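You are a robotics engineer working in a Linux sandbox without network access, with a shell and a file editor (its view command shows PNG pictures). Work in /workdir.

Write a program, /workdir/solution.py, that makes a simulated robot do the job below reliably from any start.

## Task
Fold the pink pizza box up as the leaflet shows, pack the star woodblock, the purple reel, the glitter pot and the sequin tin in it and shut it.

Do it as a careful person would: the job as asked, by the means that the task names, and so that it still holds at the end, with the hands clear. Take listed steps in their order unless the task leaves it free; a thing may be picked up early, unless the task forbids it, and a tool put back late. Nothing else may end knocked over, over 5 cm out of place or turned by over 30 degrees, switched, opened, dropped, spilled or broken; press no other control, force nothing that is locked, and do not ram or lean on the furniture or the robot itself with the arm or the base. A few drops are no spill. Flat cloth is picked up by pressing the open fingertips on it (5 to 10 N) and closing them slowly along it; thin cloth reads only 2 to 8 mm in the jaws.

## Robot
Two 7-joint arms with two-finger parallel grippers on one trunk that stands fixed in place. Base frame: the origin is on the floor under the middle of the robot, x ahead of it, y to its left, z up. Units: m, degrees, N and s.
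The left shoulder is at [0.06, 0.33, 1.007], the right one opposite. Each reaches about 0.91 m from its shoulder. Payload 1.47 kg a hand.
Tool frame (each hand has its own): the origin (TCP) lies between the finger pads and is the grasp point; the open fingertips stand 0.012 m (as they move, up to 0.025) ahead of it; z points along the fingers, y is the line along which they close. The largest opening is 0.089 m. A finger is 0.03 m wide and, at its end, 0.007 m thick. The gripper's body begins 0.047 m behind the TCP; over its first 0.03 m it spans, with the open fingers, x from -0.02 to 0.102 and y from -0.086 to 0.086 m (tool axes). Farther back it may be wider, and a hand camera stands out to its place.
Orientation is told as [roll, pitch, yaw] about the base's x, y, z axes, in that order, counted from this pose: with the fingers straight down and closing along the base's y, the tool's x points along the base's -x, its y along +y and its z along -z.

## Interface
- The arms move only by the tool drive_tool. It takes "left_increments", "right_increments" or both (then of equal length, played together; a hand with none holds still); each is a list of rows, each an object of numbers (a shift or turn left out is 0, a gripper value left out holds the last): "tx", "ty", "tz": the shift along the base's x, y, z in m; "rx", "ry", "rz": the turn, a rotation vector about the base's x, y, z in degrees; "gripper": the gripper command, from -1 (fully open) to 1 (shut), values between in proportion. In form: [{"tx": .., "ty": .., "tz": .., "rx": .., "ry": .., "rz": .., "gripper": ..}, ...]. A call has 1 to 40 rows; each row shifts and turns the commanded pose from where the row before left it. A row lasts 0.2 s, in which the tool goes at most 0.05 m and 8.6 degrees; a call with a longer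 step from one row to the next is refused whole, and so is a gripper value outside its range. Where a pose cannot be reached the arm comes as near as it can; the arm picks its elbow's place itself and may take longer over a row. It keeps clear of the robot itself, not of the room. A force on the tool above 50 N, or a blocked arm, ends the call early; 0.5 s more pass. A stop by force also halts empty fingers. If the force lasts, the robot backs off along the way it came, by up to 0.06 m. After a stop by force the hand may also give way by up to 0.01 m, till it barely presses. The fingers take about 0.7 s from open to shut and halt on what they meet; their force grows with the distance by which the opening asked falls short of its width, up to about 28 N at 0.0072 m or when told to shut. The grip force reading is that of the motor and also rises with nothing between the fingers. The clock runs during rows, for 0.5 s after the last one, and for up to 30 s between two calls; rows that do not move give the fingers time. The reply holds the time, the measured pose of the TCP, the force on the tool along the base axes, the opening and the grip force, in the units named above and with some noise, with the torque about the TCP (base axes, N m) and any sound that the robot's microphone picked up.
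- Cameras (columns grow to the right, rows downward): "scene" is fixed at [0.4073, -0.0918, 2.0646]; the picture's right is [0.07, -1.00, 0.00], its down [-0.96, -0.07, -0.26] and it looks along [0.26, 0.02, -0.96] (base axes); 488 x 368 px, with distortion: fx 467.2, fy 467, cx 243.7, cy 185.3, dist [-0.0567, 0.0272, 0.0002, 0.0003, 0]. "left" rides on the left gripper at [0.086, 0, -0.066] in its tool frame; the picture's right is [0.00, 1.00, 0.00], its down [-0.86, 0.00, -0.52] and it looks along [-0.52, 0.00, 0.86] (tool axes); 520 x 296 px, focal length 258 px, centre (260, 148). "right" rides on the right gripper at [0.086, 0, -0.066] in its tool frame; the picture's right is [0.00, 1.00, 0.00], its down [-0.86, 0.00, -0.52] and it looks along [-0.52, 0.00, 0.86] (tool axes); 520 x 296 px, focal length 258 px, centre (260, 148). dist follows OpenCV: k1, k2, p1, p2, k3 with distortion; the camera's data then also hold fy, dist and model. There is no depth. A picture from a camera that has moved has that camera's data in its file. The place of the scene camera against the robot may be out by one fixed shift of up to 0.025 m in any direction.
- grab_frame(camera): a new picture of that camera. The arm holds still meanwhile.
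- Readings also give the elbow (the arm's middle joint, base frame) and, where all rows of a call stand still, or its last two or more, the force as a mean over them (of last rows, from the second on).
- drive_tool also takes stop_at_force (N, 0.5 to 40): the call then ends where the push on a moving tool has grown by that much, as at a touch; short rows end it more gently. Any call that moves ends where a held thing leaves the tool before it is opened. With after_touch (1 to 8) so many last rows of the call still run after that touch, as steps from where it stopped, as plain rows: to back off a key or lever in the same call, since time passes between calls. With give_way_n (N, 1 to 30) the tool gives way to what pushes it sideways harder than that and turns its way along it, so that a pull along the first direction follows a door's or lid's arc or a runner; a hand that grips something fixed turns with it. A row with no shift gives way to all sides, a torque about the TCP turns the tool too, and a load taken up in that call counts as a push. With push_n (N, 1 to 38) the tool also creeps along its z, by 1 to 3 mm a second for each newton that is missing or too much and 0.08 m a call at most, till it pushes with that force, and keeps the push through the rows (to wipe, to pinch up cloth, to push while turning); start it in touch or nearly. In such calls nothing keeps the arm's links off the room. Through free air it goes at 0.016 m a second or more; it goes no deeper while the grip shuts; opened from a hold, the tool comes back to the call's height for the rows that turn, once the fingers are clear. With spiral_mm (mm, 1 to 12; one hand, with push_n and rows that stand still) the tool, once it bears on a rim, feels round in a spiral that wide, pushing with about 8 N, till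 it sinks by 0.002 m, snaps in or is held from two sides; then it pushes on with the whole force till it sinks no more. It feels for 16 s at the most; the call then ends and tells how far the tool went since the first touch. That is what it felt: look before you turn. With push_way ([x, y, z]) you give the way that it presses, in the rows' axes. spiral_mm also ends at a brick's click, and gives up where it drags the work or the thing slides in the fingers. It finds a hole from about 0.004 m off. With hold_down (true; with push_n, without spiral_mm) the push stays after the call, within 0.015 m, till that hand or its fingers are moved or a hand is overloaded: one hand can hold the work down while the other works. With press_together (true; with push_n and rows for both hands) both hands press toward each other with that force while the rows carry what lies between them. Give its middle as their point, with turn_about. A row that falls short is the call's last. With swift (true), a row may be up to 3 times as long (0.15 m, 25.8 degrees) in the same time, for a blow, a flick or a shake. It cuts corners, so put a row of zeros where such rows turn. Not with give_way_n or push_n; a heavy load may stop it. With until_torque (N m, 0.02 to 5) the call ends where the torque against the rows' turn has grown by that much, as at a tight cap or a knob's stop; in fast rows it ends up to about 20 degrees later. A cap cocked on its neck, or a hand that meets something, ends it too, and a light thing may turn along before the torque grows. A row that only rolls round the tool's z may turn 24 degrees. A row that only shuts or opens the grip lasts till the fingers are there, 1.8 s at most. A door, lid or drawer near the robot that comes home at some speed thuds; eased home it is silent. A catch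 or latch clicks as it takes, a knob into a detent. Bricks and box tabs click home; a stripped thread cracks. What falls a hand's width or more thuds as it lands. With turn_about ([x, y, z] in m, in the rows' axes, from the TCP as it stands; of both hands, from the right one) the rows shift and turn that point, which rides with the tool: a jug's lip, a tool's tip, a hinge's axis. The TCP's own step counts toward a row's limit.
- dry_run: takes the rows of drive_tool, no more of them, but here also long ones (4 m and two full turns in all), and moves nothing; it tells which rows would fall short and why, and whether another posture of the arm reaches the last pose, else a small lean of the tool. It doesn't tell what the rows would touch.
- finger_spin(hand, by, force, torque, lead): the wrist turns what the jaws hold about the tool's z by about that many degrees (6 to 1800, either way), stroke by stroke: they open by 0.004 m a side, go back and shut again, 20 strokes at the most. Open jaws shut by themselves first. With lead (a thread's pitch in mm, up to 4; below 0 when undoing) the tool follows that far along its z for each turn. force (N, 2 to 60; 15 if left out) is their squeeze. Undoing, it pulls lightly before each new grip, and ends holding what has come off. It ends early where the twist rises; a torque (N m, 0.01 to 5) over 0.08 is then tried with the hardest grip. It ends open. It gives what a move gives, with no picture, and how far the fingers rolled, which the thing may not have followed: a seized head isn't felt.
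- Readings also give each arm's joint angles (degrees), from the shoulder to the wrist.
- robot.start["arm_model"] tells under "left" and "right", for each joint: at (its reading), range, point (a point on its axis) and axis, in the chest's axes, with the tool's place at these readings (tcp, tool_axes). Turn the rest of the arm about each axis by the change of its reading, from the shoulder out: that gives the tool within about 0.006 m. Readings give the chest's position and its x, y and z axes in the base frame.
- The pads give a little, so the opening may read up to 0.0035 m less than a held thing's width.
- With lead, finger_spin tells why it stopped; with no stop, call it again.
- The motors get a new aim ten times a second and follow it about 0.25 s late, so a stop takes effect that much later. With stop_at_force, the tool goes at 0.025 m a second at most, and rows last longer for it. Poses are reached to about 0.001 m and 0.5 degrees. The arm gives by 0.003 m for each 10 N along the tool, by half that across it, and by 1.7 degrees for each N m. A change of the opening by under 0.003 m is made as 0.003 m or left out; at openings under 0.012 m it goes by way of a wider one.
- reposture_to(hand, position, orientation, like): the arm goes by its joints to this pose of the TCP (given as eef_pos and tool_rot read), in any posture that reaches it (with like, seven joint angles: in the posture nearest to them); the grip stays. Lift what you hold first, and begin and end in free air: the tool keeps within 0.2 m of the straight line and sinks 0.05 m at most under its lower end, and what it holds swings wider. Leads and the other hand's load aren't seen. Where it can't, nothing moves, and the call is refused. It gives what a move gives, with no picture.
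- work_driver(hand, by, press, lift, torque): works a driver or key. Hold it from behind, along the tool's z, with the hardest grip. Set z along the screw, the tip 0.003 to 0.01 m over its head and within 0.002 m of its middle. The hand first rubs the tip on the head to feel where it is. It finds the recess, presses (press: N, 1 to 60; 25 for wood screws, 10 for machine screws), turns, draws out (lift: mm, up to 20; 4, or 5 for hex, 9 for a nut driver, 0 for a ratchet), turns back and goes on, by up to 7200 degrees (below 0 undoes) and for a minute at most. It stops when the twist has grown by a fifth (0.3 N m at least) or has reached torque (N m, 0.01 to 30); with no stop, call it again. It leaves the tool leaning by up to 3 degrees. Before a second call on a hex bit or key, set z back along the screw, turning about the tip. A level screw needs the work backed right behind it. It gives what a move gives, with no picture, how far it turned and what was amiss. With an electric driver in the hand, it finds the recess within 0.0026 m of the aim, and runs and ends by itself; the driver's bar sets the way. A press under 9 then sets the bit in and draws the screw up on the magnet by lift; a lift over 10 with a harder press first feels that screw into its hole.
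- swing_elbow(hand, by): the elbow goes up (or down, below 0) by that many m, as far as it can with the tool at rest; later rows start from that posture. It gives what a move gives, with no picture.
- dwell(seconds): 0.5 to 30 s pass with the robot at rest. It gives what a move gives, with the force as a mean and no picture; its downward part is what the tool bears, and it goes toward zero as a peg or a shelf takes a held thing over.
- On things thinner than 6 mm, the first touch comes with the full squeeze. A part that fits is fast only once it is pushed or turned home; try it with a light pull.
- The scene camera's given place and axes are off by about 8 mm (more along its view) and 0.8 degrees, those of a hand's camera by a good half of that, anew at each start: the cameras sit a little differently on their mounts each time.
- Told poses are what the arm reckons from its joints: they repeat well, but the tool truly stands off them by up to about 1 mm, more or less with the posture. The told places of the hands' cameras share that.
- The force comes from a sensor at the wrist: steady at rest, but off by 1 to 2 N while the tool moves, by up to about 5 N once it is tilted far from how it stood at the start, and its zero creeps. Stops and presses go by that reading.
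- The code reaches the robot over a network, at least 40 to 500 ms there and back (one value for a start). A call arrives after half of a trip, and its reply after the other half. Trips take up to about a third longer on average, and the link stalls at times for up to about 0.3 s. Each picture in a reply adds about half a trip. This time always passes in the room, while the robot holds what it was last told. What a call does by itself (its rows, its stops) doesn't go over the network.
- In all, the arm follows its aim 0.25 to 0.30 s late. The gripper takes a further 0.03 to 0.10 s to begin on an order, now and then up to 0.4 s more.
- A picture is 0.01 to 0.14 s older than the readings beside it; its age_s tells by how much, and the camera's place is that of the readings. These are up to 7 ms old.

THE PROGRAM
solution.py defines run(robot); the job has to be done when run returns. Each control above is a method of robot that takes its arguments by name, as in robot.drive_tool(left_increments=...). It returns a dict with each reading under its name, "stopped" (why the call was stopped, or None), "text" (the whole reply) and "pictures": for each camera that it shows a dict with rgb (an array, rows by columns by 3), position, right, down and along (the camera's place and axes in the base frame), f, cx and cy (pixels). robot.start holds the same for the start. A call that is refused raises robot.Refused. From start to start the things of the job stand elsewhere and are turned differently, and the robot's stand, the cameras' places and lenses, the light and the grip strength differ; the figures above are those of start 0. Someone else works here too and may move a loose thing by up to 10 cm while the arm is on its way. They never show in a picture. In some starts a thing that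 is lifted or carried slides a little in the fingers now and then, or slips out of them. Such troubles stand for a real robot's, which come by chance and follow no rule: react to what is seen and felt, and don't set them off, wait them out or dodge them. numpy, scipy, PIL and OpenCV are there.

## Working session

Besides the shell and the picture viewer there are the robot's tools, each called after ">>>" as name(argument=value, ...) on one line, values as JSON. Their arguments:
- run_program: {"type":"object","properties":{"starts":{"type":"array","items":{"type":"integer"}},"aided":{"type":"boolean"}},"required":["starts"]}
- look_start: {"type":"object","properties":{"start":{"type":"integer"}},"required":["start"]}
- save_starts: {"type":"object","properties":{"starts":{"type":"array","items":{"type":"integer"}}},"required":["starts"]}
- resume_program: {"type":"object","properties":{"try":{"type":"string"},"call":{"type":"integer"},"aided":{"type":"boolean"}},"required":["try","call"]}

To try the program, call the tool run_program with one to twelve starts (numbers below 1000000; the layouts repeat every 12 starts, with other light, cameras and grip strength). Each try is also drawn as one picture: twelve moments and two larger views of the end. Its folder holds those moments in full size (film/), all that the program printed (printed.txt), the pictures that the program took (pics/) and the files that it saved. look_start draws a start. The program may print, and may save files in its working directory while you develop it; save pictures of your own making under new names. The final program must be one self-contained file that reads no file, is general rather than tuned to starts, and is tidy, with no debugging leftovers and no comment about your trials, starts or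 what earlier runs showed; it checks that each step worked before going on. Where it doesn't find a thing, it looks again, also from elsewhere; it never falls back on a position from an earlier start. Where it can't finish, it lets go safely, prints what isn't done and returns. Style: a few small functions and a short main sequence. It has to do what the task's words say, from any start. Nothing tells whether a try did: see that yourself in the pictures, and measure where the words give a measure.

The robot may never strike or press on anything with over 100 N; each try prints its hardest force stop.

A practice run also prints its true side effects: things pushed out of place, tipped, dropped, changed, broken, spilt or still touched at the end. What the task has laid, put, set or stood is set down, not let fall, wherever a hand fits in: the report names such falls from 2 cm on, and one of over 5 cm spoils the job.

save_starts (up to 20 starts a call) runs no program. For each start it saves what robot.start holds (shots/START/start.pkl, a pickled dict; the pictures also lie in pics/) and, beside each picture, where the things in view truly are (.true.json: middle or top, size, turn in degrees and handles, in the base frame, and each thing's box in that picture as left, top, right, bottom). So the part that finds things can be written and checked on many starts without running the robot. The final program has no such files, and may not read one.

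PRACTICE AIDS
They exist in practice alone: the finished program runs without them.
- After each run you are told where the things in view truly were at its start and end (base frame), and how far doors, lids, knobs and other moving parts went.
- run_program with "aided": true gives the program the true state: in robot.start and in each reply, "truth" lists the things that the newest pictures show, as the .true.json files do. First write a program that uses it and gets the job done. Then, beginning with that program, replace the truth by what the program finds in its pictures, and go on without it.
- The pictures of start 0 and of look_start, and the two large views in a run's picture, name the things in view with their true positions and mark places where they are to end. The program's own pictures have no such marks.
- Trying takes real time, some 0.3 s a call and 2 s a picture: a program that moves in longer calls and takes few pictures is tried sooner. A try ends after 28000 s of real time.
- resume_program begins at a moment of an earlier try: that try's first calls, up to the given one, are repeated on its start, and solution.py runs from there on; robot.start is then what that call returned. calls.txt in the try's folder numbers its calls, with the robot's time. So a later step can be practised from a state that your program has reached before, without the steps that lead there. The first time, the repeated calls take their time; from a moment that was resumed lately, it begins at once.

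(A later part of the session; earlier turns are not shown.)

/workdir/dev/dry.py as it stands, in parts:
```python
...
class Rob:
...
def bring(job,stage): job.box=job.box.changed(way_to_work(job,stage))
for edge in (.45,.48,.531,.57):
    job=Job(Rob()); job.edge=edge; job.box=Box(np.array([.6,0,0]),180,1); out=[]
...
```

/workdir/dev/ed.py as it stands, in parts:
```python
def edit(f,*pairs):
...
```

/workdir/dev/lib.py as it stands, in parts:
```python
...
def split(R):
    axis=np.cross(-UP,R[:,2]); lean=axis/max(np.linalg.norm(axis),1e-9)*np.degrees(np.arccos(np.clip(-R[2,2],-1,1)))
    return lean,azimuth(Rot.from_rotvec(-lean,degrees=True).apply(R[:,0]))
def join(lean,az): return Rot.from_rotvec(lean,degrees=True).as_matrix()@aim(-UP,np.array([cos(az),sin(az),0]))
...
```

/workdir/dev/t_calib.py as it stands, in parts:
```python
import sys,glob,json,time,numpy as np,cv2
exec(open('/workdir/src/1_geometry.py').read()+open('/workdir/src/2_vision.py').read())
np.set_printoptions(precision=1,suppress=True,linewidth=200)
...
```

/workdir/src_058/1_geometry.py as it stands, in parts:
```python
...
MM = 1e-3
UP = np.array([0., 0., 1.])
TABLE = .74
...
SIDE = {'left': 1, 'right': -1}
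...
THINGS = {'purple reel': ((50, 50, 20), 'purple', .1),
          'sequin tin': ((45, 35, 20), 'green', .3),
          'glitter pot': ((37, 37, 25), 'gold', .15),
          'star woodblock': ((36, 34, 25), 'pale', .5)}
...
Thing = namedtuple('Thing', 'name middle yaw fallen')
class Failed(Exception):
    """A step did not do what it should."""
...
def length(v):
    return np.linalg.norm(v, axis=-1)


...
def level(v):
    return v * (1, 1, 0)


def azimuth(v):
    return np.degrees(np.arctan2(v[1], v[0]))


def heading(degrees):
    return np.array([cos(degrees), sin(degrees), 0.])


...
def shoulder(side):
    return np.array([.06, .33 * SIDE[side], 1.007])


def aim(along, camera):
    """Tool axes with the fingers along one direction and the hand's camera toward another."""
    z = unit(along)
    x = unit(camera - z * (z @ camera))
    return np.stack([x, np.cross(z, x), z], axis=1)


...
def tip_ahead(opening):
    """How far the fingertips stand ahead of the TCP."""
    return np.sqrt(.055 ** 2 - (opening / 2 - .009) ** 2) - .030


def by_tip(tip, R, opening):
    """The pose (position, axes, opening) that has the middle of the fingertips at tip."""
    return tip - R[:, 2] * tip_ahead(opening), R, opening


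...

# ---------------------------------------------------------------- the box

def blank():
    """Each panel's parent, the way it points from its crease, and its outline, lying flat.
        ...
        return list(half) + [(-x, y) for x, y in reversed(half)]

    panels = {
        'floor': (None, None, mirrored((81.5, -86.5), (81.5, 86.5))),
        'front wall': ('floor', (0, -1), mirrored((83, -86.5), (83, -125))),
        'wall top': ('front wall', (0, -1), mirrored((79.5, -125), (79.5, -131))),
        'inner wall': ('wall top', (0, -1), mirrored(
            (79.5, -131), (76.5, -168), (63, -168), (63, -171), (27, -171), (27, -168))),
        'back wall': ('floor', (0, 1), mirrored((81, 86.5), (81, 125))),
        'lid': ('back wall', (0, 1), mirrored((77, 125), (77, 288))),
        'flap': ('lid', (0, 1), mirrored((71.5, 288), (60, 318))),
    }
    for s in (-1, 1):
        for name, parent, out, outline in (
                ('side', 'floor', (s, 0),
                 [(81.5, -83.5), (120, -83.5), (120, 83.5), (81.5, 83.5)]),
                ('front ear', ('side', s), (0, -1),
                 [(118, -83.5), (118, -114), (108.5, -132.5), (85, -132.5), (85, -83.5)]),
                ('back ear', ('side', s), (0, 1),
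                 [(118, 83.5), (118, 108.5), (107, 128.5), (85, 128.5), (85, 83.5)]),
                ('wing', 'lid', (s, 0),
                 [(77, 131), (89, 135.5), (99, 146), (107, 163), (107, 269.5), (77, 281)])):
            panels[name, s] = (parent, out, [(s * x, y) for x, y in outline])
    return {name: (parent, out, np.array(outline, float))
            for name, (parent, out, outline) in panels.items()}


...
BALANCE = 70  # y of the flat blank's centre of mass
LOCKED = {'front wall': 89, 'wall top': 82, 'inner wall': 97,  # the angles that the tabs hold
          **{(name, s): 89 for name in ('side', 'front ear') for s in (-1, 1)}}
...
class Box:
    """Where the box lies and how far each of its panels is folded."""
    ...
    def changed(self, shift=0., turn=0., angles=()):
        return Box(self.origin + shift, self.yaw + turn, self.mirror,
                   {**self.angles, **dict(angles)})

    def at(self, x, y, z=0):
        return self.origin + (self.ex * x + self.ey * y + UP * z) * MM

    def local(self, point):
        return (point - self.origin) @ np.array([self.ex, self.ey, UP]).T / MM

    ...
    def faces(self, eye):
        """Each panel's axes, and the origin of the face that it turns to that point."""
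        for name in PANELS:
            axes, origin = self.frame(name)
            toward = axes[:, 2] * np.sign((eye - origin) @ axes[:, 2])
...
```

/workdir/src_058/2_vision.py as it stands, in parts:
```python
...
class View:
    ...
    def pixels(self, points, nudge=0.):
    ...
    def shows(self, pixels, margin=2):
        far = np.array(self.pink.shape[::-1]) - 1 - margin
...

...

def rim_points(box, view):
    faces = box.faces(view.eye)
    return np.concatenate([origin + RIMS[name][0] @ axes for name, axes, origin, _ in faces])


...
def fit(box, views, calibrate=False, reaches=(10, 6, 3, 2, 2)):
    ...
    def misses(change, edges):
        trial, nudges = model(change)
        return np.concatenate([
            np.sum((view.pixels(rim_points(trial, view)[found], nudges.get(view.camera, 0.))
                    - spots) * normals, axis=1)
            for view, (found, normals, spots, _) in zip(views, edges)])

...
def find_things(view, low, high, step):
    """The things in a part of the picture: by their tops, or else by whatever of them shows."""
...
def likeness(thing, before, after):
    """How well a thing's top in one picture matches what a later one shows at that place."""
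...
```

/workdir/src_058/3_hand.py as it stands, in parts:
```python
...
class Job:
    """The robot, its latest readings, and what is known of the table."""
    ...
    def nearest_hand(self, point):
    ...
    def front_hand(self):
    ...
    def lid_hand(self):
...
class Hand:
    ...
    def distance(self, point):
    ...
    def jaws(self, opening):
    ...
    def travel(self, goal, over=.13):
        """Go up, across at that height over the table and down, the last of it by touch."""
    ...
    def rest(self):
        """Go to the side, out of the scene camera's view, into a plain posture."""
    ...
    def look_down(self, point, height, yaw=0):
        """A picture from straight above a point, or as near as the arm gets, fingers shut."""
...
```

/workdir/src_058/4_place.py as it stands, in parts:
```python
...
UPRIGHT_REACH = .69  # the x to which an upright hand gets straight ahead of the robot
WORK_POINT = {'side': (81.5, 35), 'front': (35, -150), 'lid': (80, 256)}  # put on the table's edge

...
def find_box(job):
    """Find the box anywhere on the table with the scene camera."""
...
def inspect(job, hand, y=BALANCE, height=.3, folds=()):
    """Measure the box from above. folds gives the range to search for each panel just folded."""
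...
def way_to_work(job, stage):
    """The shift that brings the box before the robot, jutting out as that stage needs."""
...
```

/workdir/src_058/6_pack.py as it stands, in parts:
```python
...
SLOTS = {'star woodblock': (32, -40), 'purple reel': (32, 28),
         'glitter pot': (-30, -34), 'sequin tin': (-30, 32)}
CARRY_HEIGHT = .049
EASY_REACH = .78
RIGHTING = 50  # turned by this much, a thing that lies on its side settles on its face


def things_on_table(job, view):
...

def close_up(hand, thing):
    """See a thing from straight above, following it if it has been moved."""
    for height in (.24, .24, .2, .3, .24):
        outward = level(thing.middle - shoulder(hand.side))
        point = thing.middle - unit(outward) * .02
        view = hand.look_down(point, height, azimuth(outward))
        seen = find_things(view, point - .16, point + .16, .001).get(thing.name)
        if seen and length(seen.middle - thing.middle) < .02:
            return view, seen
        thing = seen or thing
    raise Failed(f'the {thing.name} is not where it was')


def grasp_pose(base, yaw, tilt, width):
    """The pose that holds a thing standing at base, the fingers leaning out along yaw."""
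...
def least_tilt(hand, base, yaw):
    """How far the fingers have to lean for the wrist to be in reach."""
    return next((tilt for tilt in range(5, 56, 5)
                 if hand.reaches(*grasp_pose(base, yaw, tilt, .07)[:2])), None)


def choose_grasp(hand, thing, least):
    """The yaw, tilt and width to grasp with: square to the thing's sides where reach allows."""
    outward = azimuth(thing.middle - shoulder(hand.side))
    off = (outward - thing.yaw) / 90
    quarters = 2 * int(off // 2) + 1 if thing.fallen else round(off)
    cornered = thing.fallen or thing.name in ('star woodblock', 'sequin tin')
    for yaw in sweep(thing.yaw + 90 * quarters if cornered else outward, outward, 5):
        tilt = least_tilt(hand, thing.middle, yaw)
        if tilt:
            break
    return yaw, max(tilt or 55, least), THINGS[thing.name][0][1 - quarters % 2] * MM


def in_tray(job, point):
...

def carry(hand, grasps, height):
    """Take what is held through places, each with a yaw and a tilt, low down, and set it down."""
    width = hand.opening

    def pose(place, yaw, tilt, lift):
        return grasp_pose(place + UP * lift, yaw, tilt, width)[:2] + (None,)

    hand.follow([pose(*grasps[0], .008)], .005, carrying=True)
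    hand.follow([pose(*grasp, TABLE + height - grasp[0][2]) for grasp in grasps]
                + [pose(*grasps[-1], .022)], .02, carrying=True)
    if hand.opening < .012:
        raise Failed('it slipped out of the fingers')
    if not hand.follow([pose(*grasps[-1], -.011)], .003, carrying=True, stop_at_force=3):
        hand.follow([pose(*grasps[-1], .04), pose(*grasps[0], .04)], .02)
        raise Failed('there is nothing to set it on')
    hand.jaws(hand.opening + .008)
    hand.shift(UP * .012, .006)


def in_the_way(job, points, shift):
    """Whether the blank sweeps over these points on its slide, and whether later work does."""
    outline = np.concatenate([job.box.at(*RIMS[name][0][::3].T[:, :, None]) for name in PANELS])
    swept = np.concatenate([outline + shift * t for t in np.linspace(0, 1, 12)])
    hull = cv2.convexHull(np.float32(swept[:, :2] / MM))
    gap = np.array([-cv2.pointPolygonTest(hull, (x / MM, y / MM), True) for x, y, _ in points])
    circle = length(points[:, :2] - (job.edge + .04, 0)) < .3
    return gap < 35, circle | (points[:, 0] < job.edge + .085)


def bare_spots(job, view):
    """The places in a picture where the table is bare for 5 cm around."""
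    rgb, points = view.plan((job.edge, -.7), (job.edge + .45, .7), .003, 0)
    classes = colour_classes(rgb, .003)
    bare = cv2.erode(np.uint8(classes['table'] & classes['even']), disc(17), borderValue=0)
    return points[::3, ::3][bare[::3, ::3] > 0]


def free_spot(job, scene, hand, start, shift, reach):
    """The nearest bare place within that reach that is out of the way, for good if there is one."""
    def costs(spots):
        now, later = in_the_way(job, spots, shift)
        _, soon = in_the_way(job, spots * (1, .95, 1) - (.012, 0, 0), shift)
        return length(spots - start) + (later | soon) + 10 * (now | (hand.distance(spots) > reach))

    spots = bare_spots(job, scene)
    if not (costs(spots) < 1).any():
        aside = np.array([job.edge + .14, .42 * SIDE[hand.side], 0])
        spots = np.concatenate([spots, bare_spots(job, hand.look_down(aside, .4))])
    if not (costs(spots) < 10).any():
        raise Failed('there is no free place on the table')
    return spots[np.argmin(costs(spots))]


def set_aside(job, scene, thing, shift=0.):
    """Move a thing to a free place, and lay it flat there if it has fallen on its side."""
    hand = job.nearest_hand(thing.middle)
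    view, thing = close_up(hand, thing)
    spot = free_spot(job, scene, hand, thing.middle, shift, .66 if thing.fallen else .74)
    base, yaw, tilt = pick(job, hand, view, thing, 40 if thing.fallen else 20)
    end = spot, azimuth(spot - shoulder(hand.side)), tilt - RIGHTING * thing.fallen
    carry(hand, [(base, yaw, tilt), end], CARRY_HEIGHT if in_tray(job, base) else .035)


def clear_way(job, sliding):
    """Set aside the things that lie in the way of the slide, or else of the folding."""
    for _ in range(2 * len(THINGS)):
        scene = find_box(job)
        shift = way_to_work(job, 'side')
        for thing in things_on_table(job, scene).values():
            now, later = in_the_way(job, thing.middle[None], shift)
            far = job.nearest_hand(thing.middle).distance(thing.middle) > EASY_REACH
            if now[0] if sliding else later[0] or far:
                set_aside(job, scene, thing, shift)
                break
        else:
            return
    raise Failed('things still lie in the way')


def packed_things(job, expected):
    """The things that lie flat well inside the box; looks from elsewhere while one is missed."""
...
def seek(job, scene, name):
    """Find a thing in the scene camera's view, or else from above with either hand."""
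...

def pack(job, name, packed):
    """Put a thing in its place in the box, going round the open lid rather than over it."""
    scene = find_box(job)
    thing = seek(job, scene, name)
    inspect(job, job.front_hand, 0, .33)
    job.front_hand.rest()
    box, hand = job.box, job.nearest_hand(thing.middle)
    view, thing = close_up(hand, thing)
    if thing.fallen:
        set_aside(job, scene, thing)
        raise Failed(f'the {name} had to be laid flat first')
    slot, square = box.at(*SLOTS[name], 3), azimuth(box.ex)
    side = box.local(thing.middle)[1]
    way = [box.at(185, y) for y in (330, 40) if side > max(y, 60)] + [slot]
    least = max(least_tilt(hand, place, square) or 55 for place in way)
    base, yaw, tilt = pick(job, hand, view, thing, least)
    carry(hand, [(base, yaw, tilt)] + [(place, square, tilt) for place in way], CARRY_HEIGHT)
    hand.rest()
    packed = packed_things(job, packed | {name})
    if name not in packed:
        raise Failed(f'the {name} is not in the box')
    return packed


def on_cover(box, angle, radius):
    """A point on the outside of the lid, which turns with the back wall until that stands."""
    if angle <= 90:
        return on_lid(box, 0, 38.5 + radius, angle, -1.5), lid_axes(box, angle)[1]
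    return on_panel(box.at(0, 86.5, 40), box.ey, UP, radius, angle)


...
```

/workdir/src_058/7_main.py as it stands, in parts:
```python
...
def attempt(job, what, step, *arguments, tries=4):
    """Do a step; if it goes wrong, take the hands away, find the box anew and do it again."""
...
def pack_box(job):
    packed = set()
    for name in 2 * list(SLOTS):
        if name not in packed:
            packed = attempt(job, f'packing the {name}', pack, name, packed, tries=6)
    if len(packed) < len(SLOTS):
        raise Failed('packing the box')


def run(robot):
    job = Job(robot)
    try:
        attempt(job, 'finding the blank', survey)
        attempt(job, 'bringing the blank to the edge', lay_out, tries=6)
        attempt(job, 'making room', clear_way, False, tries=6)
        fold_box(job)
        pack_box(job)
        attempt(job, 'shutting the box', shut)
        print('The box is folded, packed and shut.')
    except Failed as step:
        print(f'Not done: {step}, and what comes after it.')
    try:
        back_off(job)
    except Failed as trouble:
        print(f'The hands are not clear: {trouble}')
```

View /workdir/a.png

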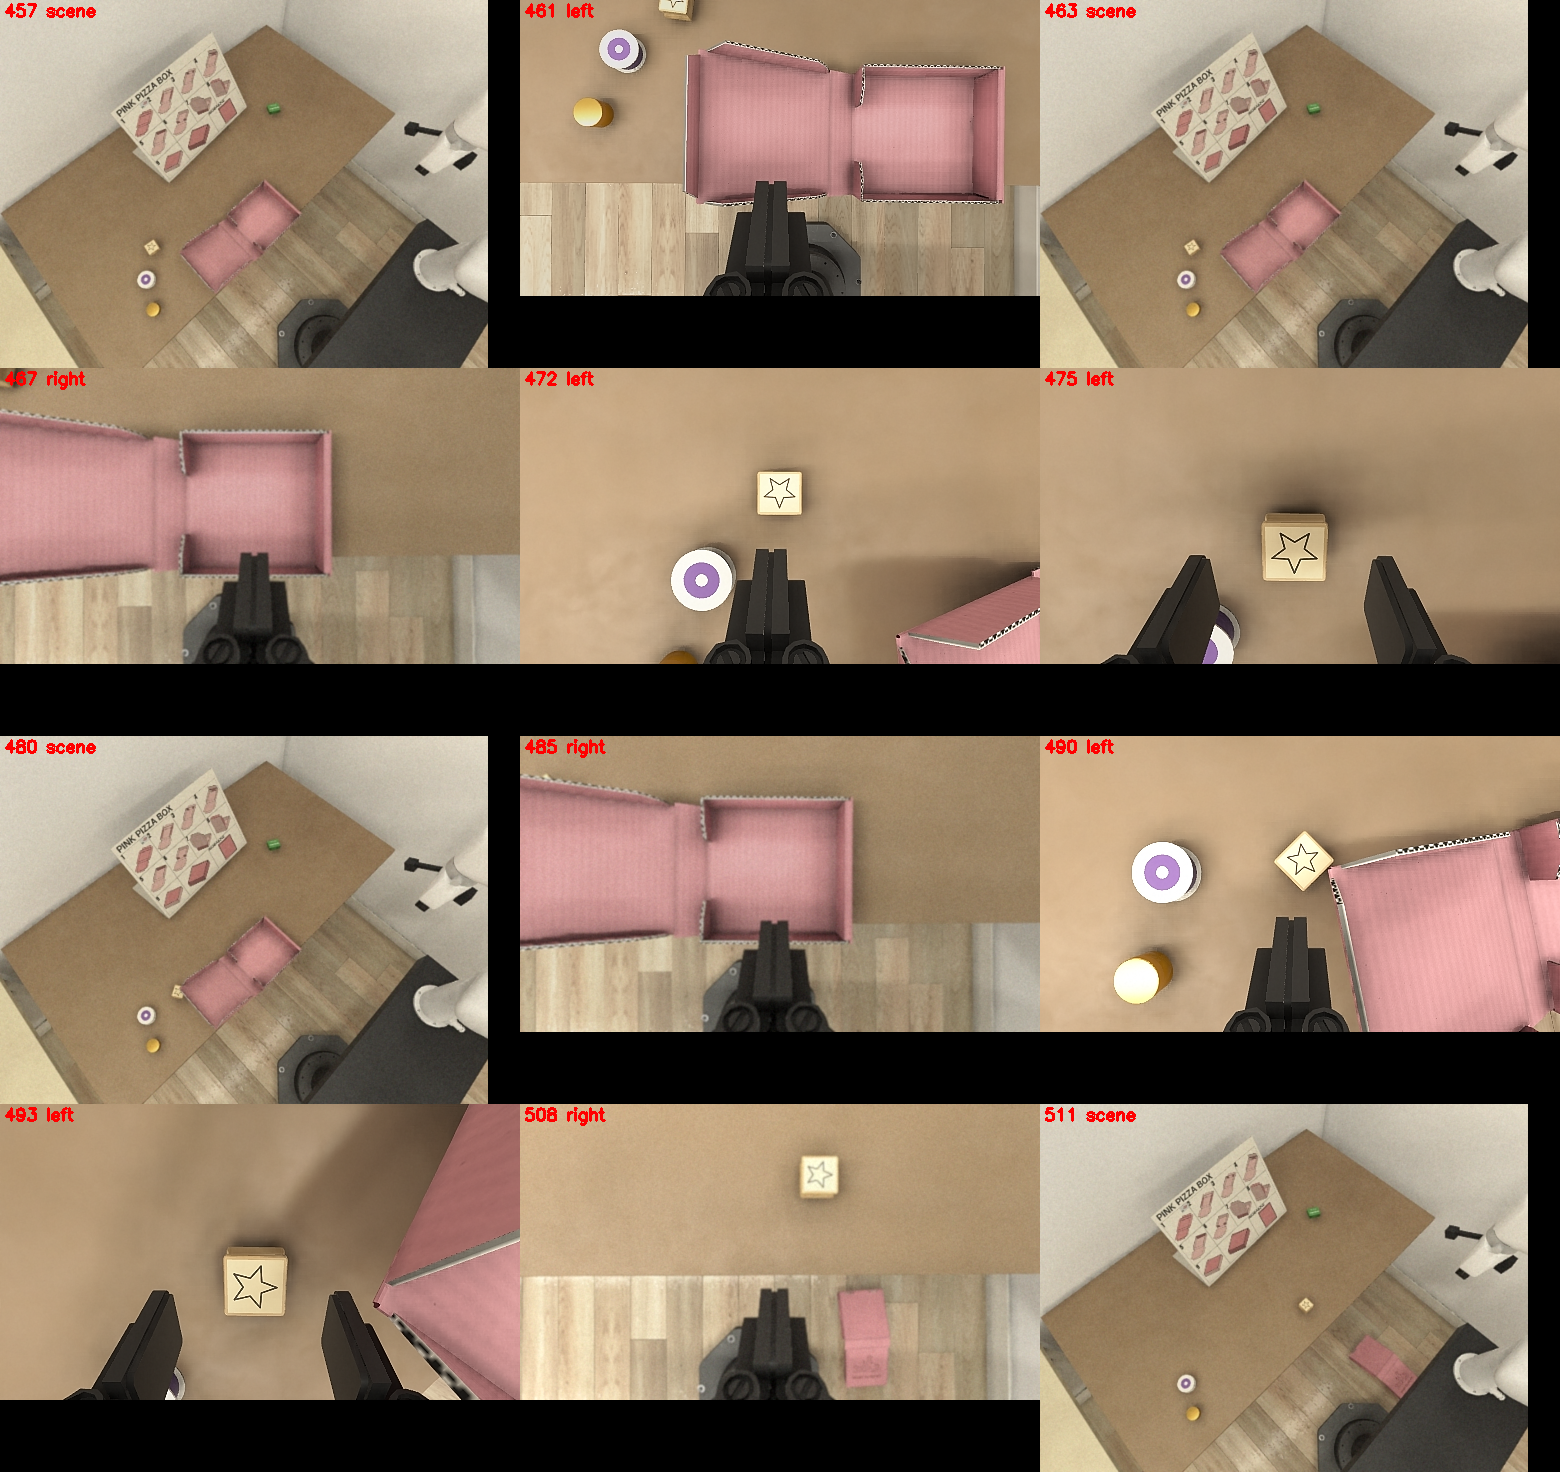

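```bash
cd /workdir; cat > dev/e1.py <<'E'
exec(open('/workdir/dev/ed.py').read())
edit('2_vision.py',
 ("def rim_points(box, view):\n    faces = box.faces(view.eye)\n", "def rim_points(box, eye=UP):\n    faces = box.faces(eye)\n"),
 ("rim_points(box, view)\n", "rim_points(box, view.eye)\n"),
 ("(view.pixels(rim_points(trial, view)[found], nudges.get(view.camera, 0.))", "(view.pixels(rim_points(trial, view.eye)[found], nudges.get(view.camera, 0.))"))
edit('1_geometry.py',
 ("\n\n# ---------------------------------------------------------------- the box", '''

def room(pose, points):
    """How far the hand in that pose stays from these points."""
    position, R, opening = pose
    x, y, z = ((points - position) @ R).T
    wide = np.interp(z, (-.047, -.02, .01), (.086, opening / 2 + .013, opening / 2 + .01))
    back = np.interp(z, (-.11, -.077), (-.045, -.02))
    fingers = np.max([abs(x) - .015, abs(y) - wide, z - tip_ahead(opening)], axis=0)
    body = np.max([back - x, x - .102, abs(y) - .086, z + .047], axis=0)
    return min(fingers.min(), body.min())


# ---------------------------------------------------------------- the box'''))
edit('4_place.py',
 ("WORK_POINT = {'side': (81.5, 35), 'front': (35, -150), 'lid': (80, 256)}  # put on the table's edge",
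  "# for each stage, the point of the box that is put on the table's edge\nWORK_POINT = {'side': (81.5, 35), 'front': (35, -150), 'lid': (80, 256), 'shut': (95, 0)}"))
open('/workdir/src/4_place.py','a').write('''

def slide_tray(job, shift):
    """Take the folded box by its front wall and slide it."""
    box, hand = job.box, job.front_hand
    job.lid_hand.rest()
    hand.travel(by_tip(box.at(0, -84, 27), aim(-UP, box.ex), .023), .1)
    hand.jaws(0.)
    if not .003 < hand.opening < .013:
        raise Failed('the front wall is not between the fingers')
    hand.shift(shift, .012, carrying=True)
    hand.jaws(.023)
    job.box = box.changed(shift)
    inspect(job, hand, 0, .33)
''')
edit('6_pack.py',
 ("def close_up(hand, thing):\n    \"\"\"See a thing from straight above, following it if it has been moved.\"\"\"",
  "def close_up(hand, thing):\n    \"\"\"See a thing and its neighbours from straight above, following it if it has been moved.\"\"\""),
 (("        seen = find_things(view, point - .16", "    raise Failed(f'the {thing.name} is not where"), '''        others = find_things(view, point - .16, point + .16, .001)
        seen = others.pop(thing.name, None)
        if seen and length(seen.middle - thing.middle) < .02:
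            return view, seen, list(others.values())
        thing = seen or thing
'''),
 (("def choose_grasp", "def carry"), '''def in_tray(box, point):
    return (abs(box.local(point)[:2]) < 80).all()


def obstacles(box, others):
    rings = [other.middle + UP * .025 + heading(angle) * THINGS[other.name][0][0] * .55 * MM
             for other in others for angle in range(0, 360, 20)]
    return np.vstack([rim_points(box)] + rings)


def room_to_grasp(grasp, width, points):
    """How far the open hand stays from these points on its way down."""
    position, R, opening = grasp_pose(*grasp, width + OPEN_BY)
    return min(room((position + UP * z, R, opening), points) for z in (0, .015, .03, .06, .1))


def choose_grasp(box, hand, thing, others, least):
    """The place, yaw and tilt to grasp with, and the width across the thing.

    It is to be in reach and clear of the neighbours, and if it can, square to the thing's sides.
    """
    base, points = thing.middle + UP * .003 * in_tray(box, thing.middle), obstacles(box, others)
    outward = azimuth(base - shoulder(hand.side))
    cornered = thing.fallen or thing.name in ('star woodblock', 'sequin tin')
    options = []
    for turn in 5 * (round((outward - thing.yaw) / 5) + np.arange(-15, 16)):
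        quarters = 2 * (turn // 180) + 1 if thing.fallen else round(turn / 90)
        yaw, width = thing.yaw + turn, THINGS[thing.name][0][1 - quarters % 2] * MM
        tilt = least_tilt(hand, base, yaw)
        grasp = base, yaw, max(tilt, least)
        cramped = max(0, MARGIN - room_to_grasp(grasp, width, points)) / MM
        askew = abs(turn - 90 * quarters) * cornered
        options.append((abs(yaw - outward) + 3 * askew + 15 * cramped + 200 * (tilt > 55),
                        grasp, width))
    return min(options, key=lambda option: option[0])[1:]


def pick(job, hand, view, thing, grasp, width):
    """Grasp a thing that this view shows."""
    position, R, opening = grasp_pose(*grasp, width + OPEN_BY)
    hand.travel((position + UP * (.07 if thing.fallen else .05), R, opening), .15)
    if likeness(thing, view, job.view(hand.side)) < (.3 if thing.fallen else .5):
        raise Failed(f'the {thing.name} has been moved')
    hand.travel((position, R, opening), 0)
    hand.jaws(0.)
    if not .017 < hand.opening < width + .016:
        raise Failed(f'the {thing.name} is not between the fingers')


'''),
 ("base, yaw, tilt, .07)[:2])), None)", "base, yaw, tilt, .07)[:2])), 60)"),
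 ("EASY_REACH = .78\n", "EASY_REACH = .78\nOPEN_BY = .028  # how much wider than a thing the fingers open\nMARGIN = .005  # that the hand keeps from the box and from other things\n"),
 (("def in_the_way", "def bare_spots"), '''def gaps(box, shift, points):
    """How far the low parts of the box stay from each of these points on a slide."""
    rim = rim_points(box)
    rim = rim[rim[:, 2] < TABLE + .03]
    hull = cv2.convexHull(np.float32(np.vstack([rim, rim + shift])[:, :2] / MM))
    return np.array([-cv2.pointPolygonTest(hull, (x / MM, y / MM), True) * MM for x, y, _ in points])


def in_the_way(job, points, shift):
    """Whether the blank sweeps over these points on its slide, and whether later work does."""
    circle = length(points[:, :2] - (job.edge + .04, 0)) < .3
    return gaps(job.box, shift, points) < .035, circle | (points[:, 0] < job.edge + .085)


'''),
 (("    view, thing = close_up(hand, thing)\n    spot", "def clear_way"), '''    view, thing, others = close_up(hand, thing)
    spot = free_spot(job, scene, hand, thing.middle, shift, .66 if thing.fallen else .74)
    grasp, width = choose_grasp(job.box, hand, thing, others, FALLEN_TILT if thing.fallen else 20)
    pick(job, hand, view, thing, grasp, width)
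    end = spot, azimuth(spot - shoulder(hand.side)), grasp[2] - RIGHTING * thing.fallen
    carry(hand, [grasp, end], CARRY_HEIGHT if in_tray(job.box, thing.middle) else .035)


'''),
 ("RIGHTING = 50  #", "FALLEN_TILT = 40\nRIGHTING = 50  #"),
 (("def pack(job", "def on_cover"), '''def route(box, hand, thing, others):
    """The grasps along a thing's way round the open lid, its width, and the room on that way."""
    square, side = azimuth(box.ex), box.local(thing.middle)[1]
    way = [box.at(190, y) for y in (350, 40) if side > max(y - 60, 60)]
    way.append(box.at(*SLOTS[thing.name], 3))
    least = FALLEN_TILT if thing.fallen else max(least_tilt(hand, p, square) for p in way)
    grasp, width = choose_grasp(box, hand, thing, others, least)
    grasps = [grasp] + [(place, square, grasp[2]) for place in way if not thing.fallen]
    points = rim_points(box)
    rooms = [room_to_grasp(grasp, width, points)]
    for first, second in zip(grasps, grasps[1:]):
        for t in np.linspace(0, 1, 12):
            place, yaw, tilt = (a + (b - a) * t for a, b in zip(first, second))
            carried = level(place) + UP * (TABLE + CARRY_HEIGHT)
            rooms.append(room(grasp_pose(carried, yaw, tilt, width), points))
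    return grasps, width, min(rooms) if least <= FALLEN_TILT else -1


def way_clear(job, hand, thing, others):
    """The shift along the table's edge that the box needs for the hand to fetch a thing."""
    box = job.box
    if in_tray(box, thing.middle) or route(box, hand, thing, others)[2] > MARGIN:
        return None
    places = np.array([one.middle for one in [thing] + others if not in_tray(box, one.middle)])
    least = np.minimum(gaps(box, 0, places), .03) - .002
    for y in sorted(np.arange(-.24, .25, .02), key=abs):
        shift = np.array([0, y - box.at(0, BALANCE)[1], 0])
        if ((gaps(box, shift, places) > least).all()
                and route(box.changed(shift), hand, thing, others)[2] > MARGIN + .003):
            return shift
    raise Failed(f'the {thing.name} lies too near the box')


def make_way(job, scene, hand, thing):
    others = [one for one in things_on_table(job, scene).values() if one.name != thing.name]
    shift = way_clear(job, hand, thing, others)
    if shift is not None:
        slide_tray(job, shift)
    if hand is not job.front_hand:
        job.front_hand.rest()


def pack(job, name, packed):
    """Put a thing in its place in the box, going round the open lid rather than over it."""
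    scene = find_box(job)
    thing = seek(job, scene, name)
    inspect(job, job.front_hand, 0, .33)
    hand = job.nearest_hand(thing.middle)
    make_way(job, scene, hand, thing._replace(fallen=False))
    view, thing, others = close_up(hand, thing)
    make_way(job, scene, hand, thing)
    if thing.fallen:
        set_aside(job, scene, thing)
        raise Failed(f'the {name} had to be laid flat first')
    grasps, width, _ = route(job.box, hand, thing, others)
    pick(job, hand, view, thing, grasps[0], width)
    carry(hand, grasps, CARRY_HEIGHT)
    hand.rest()
    packed = packed_things(job, packed | {name})
    if name not in packed:
        raise Failed(f'the {name} is not in the box')
    return packed


def draw_in(job):
    """Slide the box wholly onto the table."""
    inspect(job, job.front_hand, 0, .33)
    slide_tray(job, way_to_work(job, 'shut'))


'''))
edit('7_main.py', ("        attempt(job, 'shutting the box', shut)", "        attempt(job, 'drawing the box onto the table', draw_in)\n        attempt(job, 'shutting the box', shut)"))
E
python3 dev/e1.py; cat > dev/t15.py <<'E'
import sys; sys.argv=sys.argv[:1]
exec(open('/workdir/dev/dry.py').read().split('for edge in')[0])
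from multiprocessing import Pool
A={**LOCKED,'back wall':30,'flap':57,**{(n,s):89 for n in('back ear','wing') for s in(-1,1)}}
def row(a):
    edge,fallen,x=a; global job
    job=Job(Rob()); job.edge=edge; job.box=Box(np.array([edge+.062,-.077,0]),0,1).changed(angles=A); o=''
    rng=np.random.default_rng(int(x*1000))
    for y in np.arange(.46,-.47,-.02):
        p=np.array([x,y,TABLE]); hand=job.nearest_hand(p)
        if gaps(job.box,0,[p])[0]<.02: o+=' '; continue
        if hand.distance(p)>.88: o+=' '; continue
        t=Thing(rng.choice(list(THINGS)),p,rng.uniform(-90,90),fallen)
        try: s=way_clear(job,hand,t,[]); o+=('.' if in_the_way(job,p[None],0)[1][0] else ',') if s is None else ('0123456789abcdef' if s[1]<0 else 'ABCDEFGHIJKLMNOP')[int(abs(s[1])/.02)]
        except Failed: o+='X'
    return o
t0=time.time()
with Pool(4) as p:
    for edge in (.48,.531):
        R=[p.map(row,[(edge,f,x) for x in np.arange(edge+.4,edge+.02,-.02)]) for f in (False,True)]
        print('\n'.join(a+' | '+b for a,b in zip(*R))); print(time.time()-t0)
E
OMP_NUM_THREADS=1 timeout 550 python3 dev/t15.py
```

```text
X,,,,,,,,,,,,,,,,,,,,,, ,,,,,,,,,,,,,,,,,,,,,,, | ,,,,,,,,,,,,,,,,,,,,,,, ,,,,,,,,,,,,,,,,,,,,,,,
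,,,,,,,,,,,,,,,,,,,,,,,,,,,,,,,,,,,,,,,,,,,,,,, | ,,,,,,,,,,,,,,,,,,,,,,,,,,,,,,,,,,,,,,,,,,,,,,,
,,,,,,,,,,,,,,,,,,,,,,,,,,,,,,,,,,,,,,,,,,,,,,, | ,,,,,,,,,,,,,,,,,,,,,,,,,,,,,,,,,,,,,,,,,,,,,,,
,,,,,,,,,,,,,,,,,,,,,,,.,,,,,,,,,,,,,,,,,,,,,,, | ,,,,,,,,,,,,,,,,,,,,,,,.,,,,,,,,,,,,,,,,,,,,,,,
,,,,,,,,,,,,,,,,,,...........,,,,,,,,,,,,,,,,,, | ,,,,,,,,,,,,,,,,,,...........,,,,,,,,,,,,,,,,,,
,,,,,,,,,,,,,,,,...............,,,,,,,,,,,,,,,, | ,,,,,,,,,,,,,,,,B..............,,,,,,,,,,,,,,,,
,,,,,,,,,,,,,,..................,,,,,,,,,,,,,,, | ,,,,,,,,,,,,,,1.....B...........,,,,,,,,,,,,,,,
,,,,,,,,,,,,,.....................,,,,,,,,,,,,, | ,,,,,,,,,,,,,....A0...............,,,,,,,,,,,,,
,,,,,,,,,,,,.......................,,,,,,,,,,,, | ,,,,,,,,,,,,....A...CB.............,,,,,,,,,,,,
,,,,,,,,,,,B...B..A................,,,,,,,,,,,, | ,,,,,,,,B,,.3123FED78E.............,,,,,,,,,,,,
,,,,,,,,,,,..EDECEE....B............,,,,,,,,,,, | ,,,,,,,,,,,122444567aML....G.DCE....,,,,,,,,,,,
,,,,,,,,,,112F5EXXCMCK..31...E.CB....,,,,,,,,,, | ,,,,,,,,,,1.324355679aaKKHHGFHDCBD...,,,,,,,,,,
,,,,,,,,,,.234XXXXXXX           .B...,,,,,,,,,, | ,,,,,,,,,,A.325645678           CC...,,,,,,,,,,
,,,,,,,,,.1244545XXX             .....,,,,,,,,, | ,,,,,,,,,...3234476a             .B...,,,,,,,,,
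,,,,,,,,,.1334X5XXXX             .....,,,,,,,,, | ,,,,,,,,,.1.13347678             B0...,,,,,,,,,
,,,,,,,,,.12345XXXXX             .....,,,,,,,,, | ,,,,,,,,,...3254569a             E....,,,,,,,,,
..........1233X4XXXX             .A............ | .........0..34466888             ..............
..........1224X45XXX             .A............ | ............3256767a             ..............
..........13444X5XXX             .............. | .........0..1434767b             B.............
32.79200744628906
 XMMJIHGFEMGG                     ,,,,,,,,,,,,  |  ,,,,,,,,,,,,                     ,,,,,,,,,,,, 
XML,J,,,,G,BA,,,,,           ,,,,,,,,,,,,,,,,,, | ,,,,,,,,,,,,,,,,,,           ,,,,,,,,,,,,,,,,,,
,,,,,,,,,,,,,,,,,,,,,     ,,,,,,,,,,,,,,,,,,,,, | ,,,,,,,,,,,,,,,,,,,,,     ,,,,,,,,,,,,,,,,,,,,,
,,,,,,,,,,,,,,,,,,,,,,,.,,,,,,,,,,,,,,,,,,,,,,, | ,,,,,,,,,,,,,,,,,,,,,,,.,,,,,,,,,,,,,,,,,,,,,,,
,,,,,,,,,,,,,,,,,,...........,,,,,,,,,,,,,,,,,, | ,,,,,,,,,,A,,,,,,,...........,,,,,,,,,,,,,,,,,,
,,,,,,,,,,,,,,,,...............,,,,,,,,,,,,,,,, | ,,,,,,,,,,,,,,C,...............,,,,,,,,,,,,,,,,
,,,,,,,,,,,,,,..................,,,,,,,,,,,,,,, | ,,,,,,,,,,0,,,A.G..C............,,,,,,,,,,,,,,,
,,,,,,,,,,,,,BB...................,,,,,,,,,,,,, | ,,,,,,,,,,,,,.B...D00.............,,,,,,,,,,,,,
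,,,,,,,,,,,,D12F.BB................,,,,,,,,,,,, | ,,,,,,,,,,,,........C.B............,,,,,,,,,,,,
,,,,,,,,,,,.FFFDDDCBC..............,,,,,,,,,,,, | ,,,,,,,,,,,.23344E8FC9D22.F........,,,,,,,,,,,,
,,,,,,,,,,,1HGHFFFGDDDCB............,,,,,,,,,,, | ,,,,,,,,,,012336678Da98.3...E.FB....,,,,,,,,,,,
,,,,,,,,,,101XXXXXMLMKCK..3H.........,,,,,,,,,, | ,,,,,,,,,,..124665678baKLKIGFGDCCB...,,,,,,,,,,
,,,,,,,,,,1XXXXXXXXXX           A....,,,,,,,,,, | ,,,,,,C,,,..34364697b           CB...,,,,,,,,,,
,,,,,,,,,..012XXXXXX             .....,,,,,,,,, | ,,,,,,,,,...12365879             .BB..,,,,,,,,,
,,,,,,,,,.1X12XXXXXX             .....,,,,,,,,, | ,,,,,,,,,...1234768a             C....,,,,,,,,,
,,,,,,,,,.1XX2XXXXXX             .....,,,,,,,,, | ,,,,,,,,,.1.2234577a             B.C..,,,,,,,,,
..........1X1XXXXXXX             .............. | .......B....13345698             B.............
...........0X2XXXXXX             .............. | .........0..12545678             B0............
...........02XXXXXXX             B............. | .........0..24345778             E.............
74.4919912815094
```

```bash
cd /workdir; cat > dev/e1.py <<'E'
exec(open('/workdir/dev/ed.py').read())
edit('6_pack.py',
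 ("def choose_grasp", '''def room_to_carry(box, grasps, width):
    """How far the hand stays from the box on its way through these places."""
    points, rooms = rim_points(box), []
    for first, second in zip(grasps, grasps[1:]):
        for t in np.linspace(0, 1, 12):
            place, yaw, tilt = (a + (b - a) * t for a, b in zip(first, second))
            carried = level(place) + UP * (TABLE + CARRY_HEIGHT)
            rooms.append(room(grasp_pose(carried, yaw, tilt, width), points))
    return min(rooms)


def choose_grasp'''),
 (("def free_spot", "def clear_way"), '''def free_spots(job, scene, hand, start, shift, reach):
    """The bare places within that reach that are out of the way: first those that stay so."""
    def costs(spots):
        now, later = in_the_way(job, spots, shift)
        _, soon = in_the_way(job, spots * (1, .95, 1) - (.012, 0, 0), shift)
        return length(spots - start) + (later | soon) + 10 * (now | (hand.distance(spots) > reach))

    spots = bare_spots(job, scene)
    if not (costs(spots) < 1).any():
        aside = np.array([job.edge + .14, .42 * SIDE[hand.side], 0])
        spots = np.concatenate([spots, bare_spots(job, hand.look_down(aside, .4))])
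    return spots[np.argsort(costs(spots))[:np.sum(costs(spots) < 10)]]


def set_aside(job, scene, thing, shift=0.):
    """Move a thing to a free place, and lay it flat there if it has fallen on its side."""
    box, hand = job.box, job.nearest_hand(thing.middle)
    view, thing, others = close_up(hand, thing)
    grasp, width = choose_grasp(box, hand, thing, others, FALLEN_TILT if thing.fallen else 20)
    for spot in free_spots(job, scene, hand, thing.middle, shift, .66 if thing.fallen else .74):
        end = spot, azimuth(spot - shoulder(hand.side)), grasp[2] - RIGHTING * thing.fallen
        if room_to_carry(box, [grasp, end], width) > 0:
            pick(job, hand, view, thing, grasp, width)
            return carry(hand, [grasp, end], CARRY_HEIGHT if in_tray(box, grasp[0]) else .035)
    raise Failed('there is no free place on the table')


'''),
 (("def route(", "def draw_in"), '''def route(box, hand, thing, others):
    """The grasps on a thing's way round the open lid, its width, and whether that way is clear."""
    square, side = azimuth(box.ex), box.local(thing.middle)[1]
    way = [box.at(190, y) for y in (350, 40) if side > max(y - 60, 60)]
    way.append(box.at(*SLOTS[thing.name], 3))
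    least = max(least_tilt(hand, place, square) for place in way)
    grasp, width = choose_grasp(box, hand, thing, others, least)
    grasps = [grasp] + [(place, square, grasp[2]) for place in way]
    gap = min(room_to_grasp(grasp, width, rim_points(box)), room_to_carry(box, grasps, width))
    return grasps, width, gap > MARGIN and grasp[2] <= 40


def slides_freely(box, shift, things):
    places = np.array([t.middle for t in things if not in_tray(box, t.middle)]).reshape(-1, 3)
    return (gaps(box, shift, places) > np.minimum(gaps(box, 0, places), .03) - .002).all()


def way_clear(box, hand, thing, others):
    """The least shift along the table's edge that takes the box well clear of a thing."""
    for y in sorted(np.arange(-12, 13) * .02, key=abs):
        shift = np.array([0, y, 0])
        moved = box.changed(shift)
        if slides_freely(box, shift, [thing] + others):
            grasp, width = choose_grasp(moved, hand, thing, others, FALLEN_TILT)
            if room_to_grasp(grasp, width, rim_points(moved)) > MARGIN + abs(y) ** .5 / 20:
                return shift
    raise Failed(f'the {thing.name} lies too near the box')


def pack(job, name, packed):
    """Put a thing in its place in the box; one that lies badly for that is first set aside."""
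    scene = find_box(job)
    thing = seek(job, scene, name)
    others = [other for other in things_on_table(job, scene).values() if other.name != name]
    inspect(job, job.front_hand, 0, .33)
    back = way_to_work(job, 'lid') * (0, 1, 0)
    if length(back) > .035 and slides_freely(job.box, back, [thing] + others):
        slide_tray(job, back)
    job.front_hand.rest()
    hand = job.nearest_hand(thing.middle)
    grasps, width, clear = route(job.box, hand, thing, others)
    if clear or in_tray(job.box, thing.middle):
        view, thing, near = close_up(hand, thing)
        grasps, width, clear = route(job.box, hand, thing, near)
    if thing.fallen or not clear:
        if not in_tray(job.box, thing.middle):
            slide_tray(job, way_clear(job.box, hand, thing, others))
        set_aside(job, scene, thing)
        raise Failed(f'the {name} had to be set aside first')
    pick(job, hand, view, thing, grasps[0], width)
    carry(hand, grasps, CARRY_HEIGHT)
    hand.rest()
    packed = packed_things(job, packed | {name})
    if name not in packed:
        raise Failed(f'the {name} is not in the box')
    return packed


'''))
edit('4_place.py', ('''    box, hand = job.box, job.front_hand
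    job.lid_hand.rest()
    hand.travel(by_tip(box.at(0, -84''','''    if not shift.any():
        return
    box, hand = job.box, job.front_hand
    job.lid_hand.rest()
    hand.travel(by_tip(box.at(0, -84'''),
 ("    job.box = box.changed(shift)\n    inspect(job, hand, 0, .33)\n", "    job.box = box.changed(shift)\n    inspect(job, hand, 0, .33)\n    hand.rest()\n"))
edit('7_main.py', ("pack, name, packed, tries=6)", "pack, name, packed, tries=8)"))
E
python3 dev/e1.py; cat > dev/t15.py <<'E'
import sys; sys.argv=sys.argv[:1]
exec(open('/workdir/dev/dry.py').read().split('for edge in')[0])
from multiprocessing import Pool
A={**LOCKED,'back wall':30,'flap':57,**{(n,s):89 for n in('back ear','wing') for s in(-1,1)}}
def row(a):
    edge,x=a; global job
    job=Job(Rob()); job.edge=edge; job.box=Box(np.array([edge+.062,-.077,0]),0,1).changed(angles=A); o=''
    rng=np.random.default_rng(int(x*1000))
    for y in np.arange(.46,-.47,-.02):
        p=np.array([x,y,TABLE]); hand=job.nearest_hand(p)
        inside=(abs(job.box.local(p)[:2])<60).all()
        if (gaps(job.box,0,[p])[0]<.02 and not inside) or hand.distance(p)>.88: o+=' '; continue
        t=Thing(rng.choice(list(THINGS)),p,rng.uniform(-90,90),False)
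        if route(job.box,hand,t,[])[2]: o+=('.' if in_the_way(job,p[None],0)[1][0] else ','); continue
        if inside: o+='i'; continue
        try: s=way_clear(job.box,hand,t,[]); o+=('0123456789abcdef' if s[1]<=0 else 'ABCDEFGHIJKLMNOP')[round(abs(s[1])/.02)]
        except Failed: o+='X'
    return o
t0=time.time()
with Pool(4) as p:
    R=[p.map(row,[(edge,x) for x in np.arange(edge+.4,edge+.02,-.02)]) for edge in (.48,.531)]
    print('\n'.join(a+' | '+b for a,b in zip(*R))); print(time.time()-t0)
E
OMP_NUM_THREADS=1 timeout 550 python3 dev/t15.py
```

```text
0,,,,,,,,,,,,,000000000 0000,,,,,,,,,,,,,,,,,,, |  000000000000                     000000000000 
,,,,,,,,,,,,,,,,0,,,,,000,,,0,,0,,,,,,,,,,,,,,, | 000,0,,,,0,0000000           0000000,0,,00,0000
,,,,,,,,,,,,,,,,,,,0,,00,,,,,,,,,,,,,,,,,,,,,,, | ,,,,,,,,,,,,,0,,,0000     00000,0,,,,,,0,,,,0,,
,,,,,,,,,,,,,,,,,,,,,,,.,,,,,,,,,,,,,,,,,,,,,,, | ,,,,,,,,,,,,,,,,0,,0,000000,,,0,,,,,,,,,,,,,,,,
,,,,,,,,,,,,,,,,,,...........,,,,,,,,,,,,,,,,,, | ,,,,,,,,,,,,,,,,,,.....0.....,,,,,,,,,,,,,,,,,,
,,,,,,,,,,,,,,,,...............,,,,,,,,,,,,,,,, | ,,,,,,,,,,,,,,,,...............,,,,,,,,,,,,,,,,
,,,,,,,,,,,,,,..................,,,,,,,,,,,,,,, | ,,,,,,,,,,,,,,..................,,,,,,,,,,,,,,,
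,,,,,,,,,,,,,.....................,,,,,,,,,,,,, | ,,,,,,,,,,,,,0B...................,,,,,,,,,,,,,
,,,,,,,,,,,,.......................,,,,,,,,,,,, | ,,,,,,,,,,,,0000.00................,,,,,,,,,,,,
,,,,,,,,,,,0...5..9................,,,,,,,,,,,, | ,,,,,,,,,,,.3456689bc..............,,,,,,,,,,,,
,,,,,,,,,,,..4567bX....L............,,,,,,,,,,, | ,,,,,,,,,,,2345779abcXX0............,,,,,,,,,,,
,,,,,,,,,,003367898bcX..XL...H.FC....,,,,,,,,,, | ,,,,,,,,,,10256789abXXXM..KK.........,,,,,,,,,,
,,,,,,,,,,.0454789aXc           .0...,,,,,,,,,, | ,,,,,,,,,,00456787acc           D....,,,,,,,,,,
,,,,,,,,,.00457599bc             .....,,,,,,,,, | ,,,,,,,,,..023779abc             .....,,,,,,,,,
,,,,,,,,,.2045779a8X    ii...i   .....,,,,,,,,, | ,,,,,,,,,.2045689aac    ii...i   .C...,,,,,,,,,
,,,,,,,,,.20436898cX    ii..ii   .....,,,,,,,,, | ,,,,,,,,,.20457899cX    ii...i   0....,,,,,,,,,
..........0056758abX    i.....   .............. | ..........0026789acX    ....i.   ..............
..........0046759acX    i.....   .............. | ...........046489acc    i.....   C.............
..........0026589aca    .....i   .............. | ...........056787acX    ......   ..............
37.37103891372681
```

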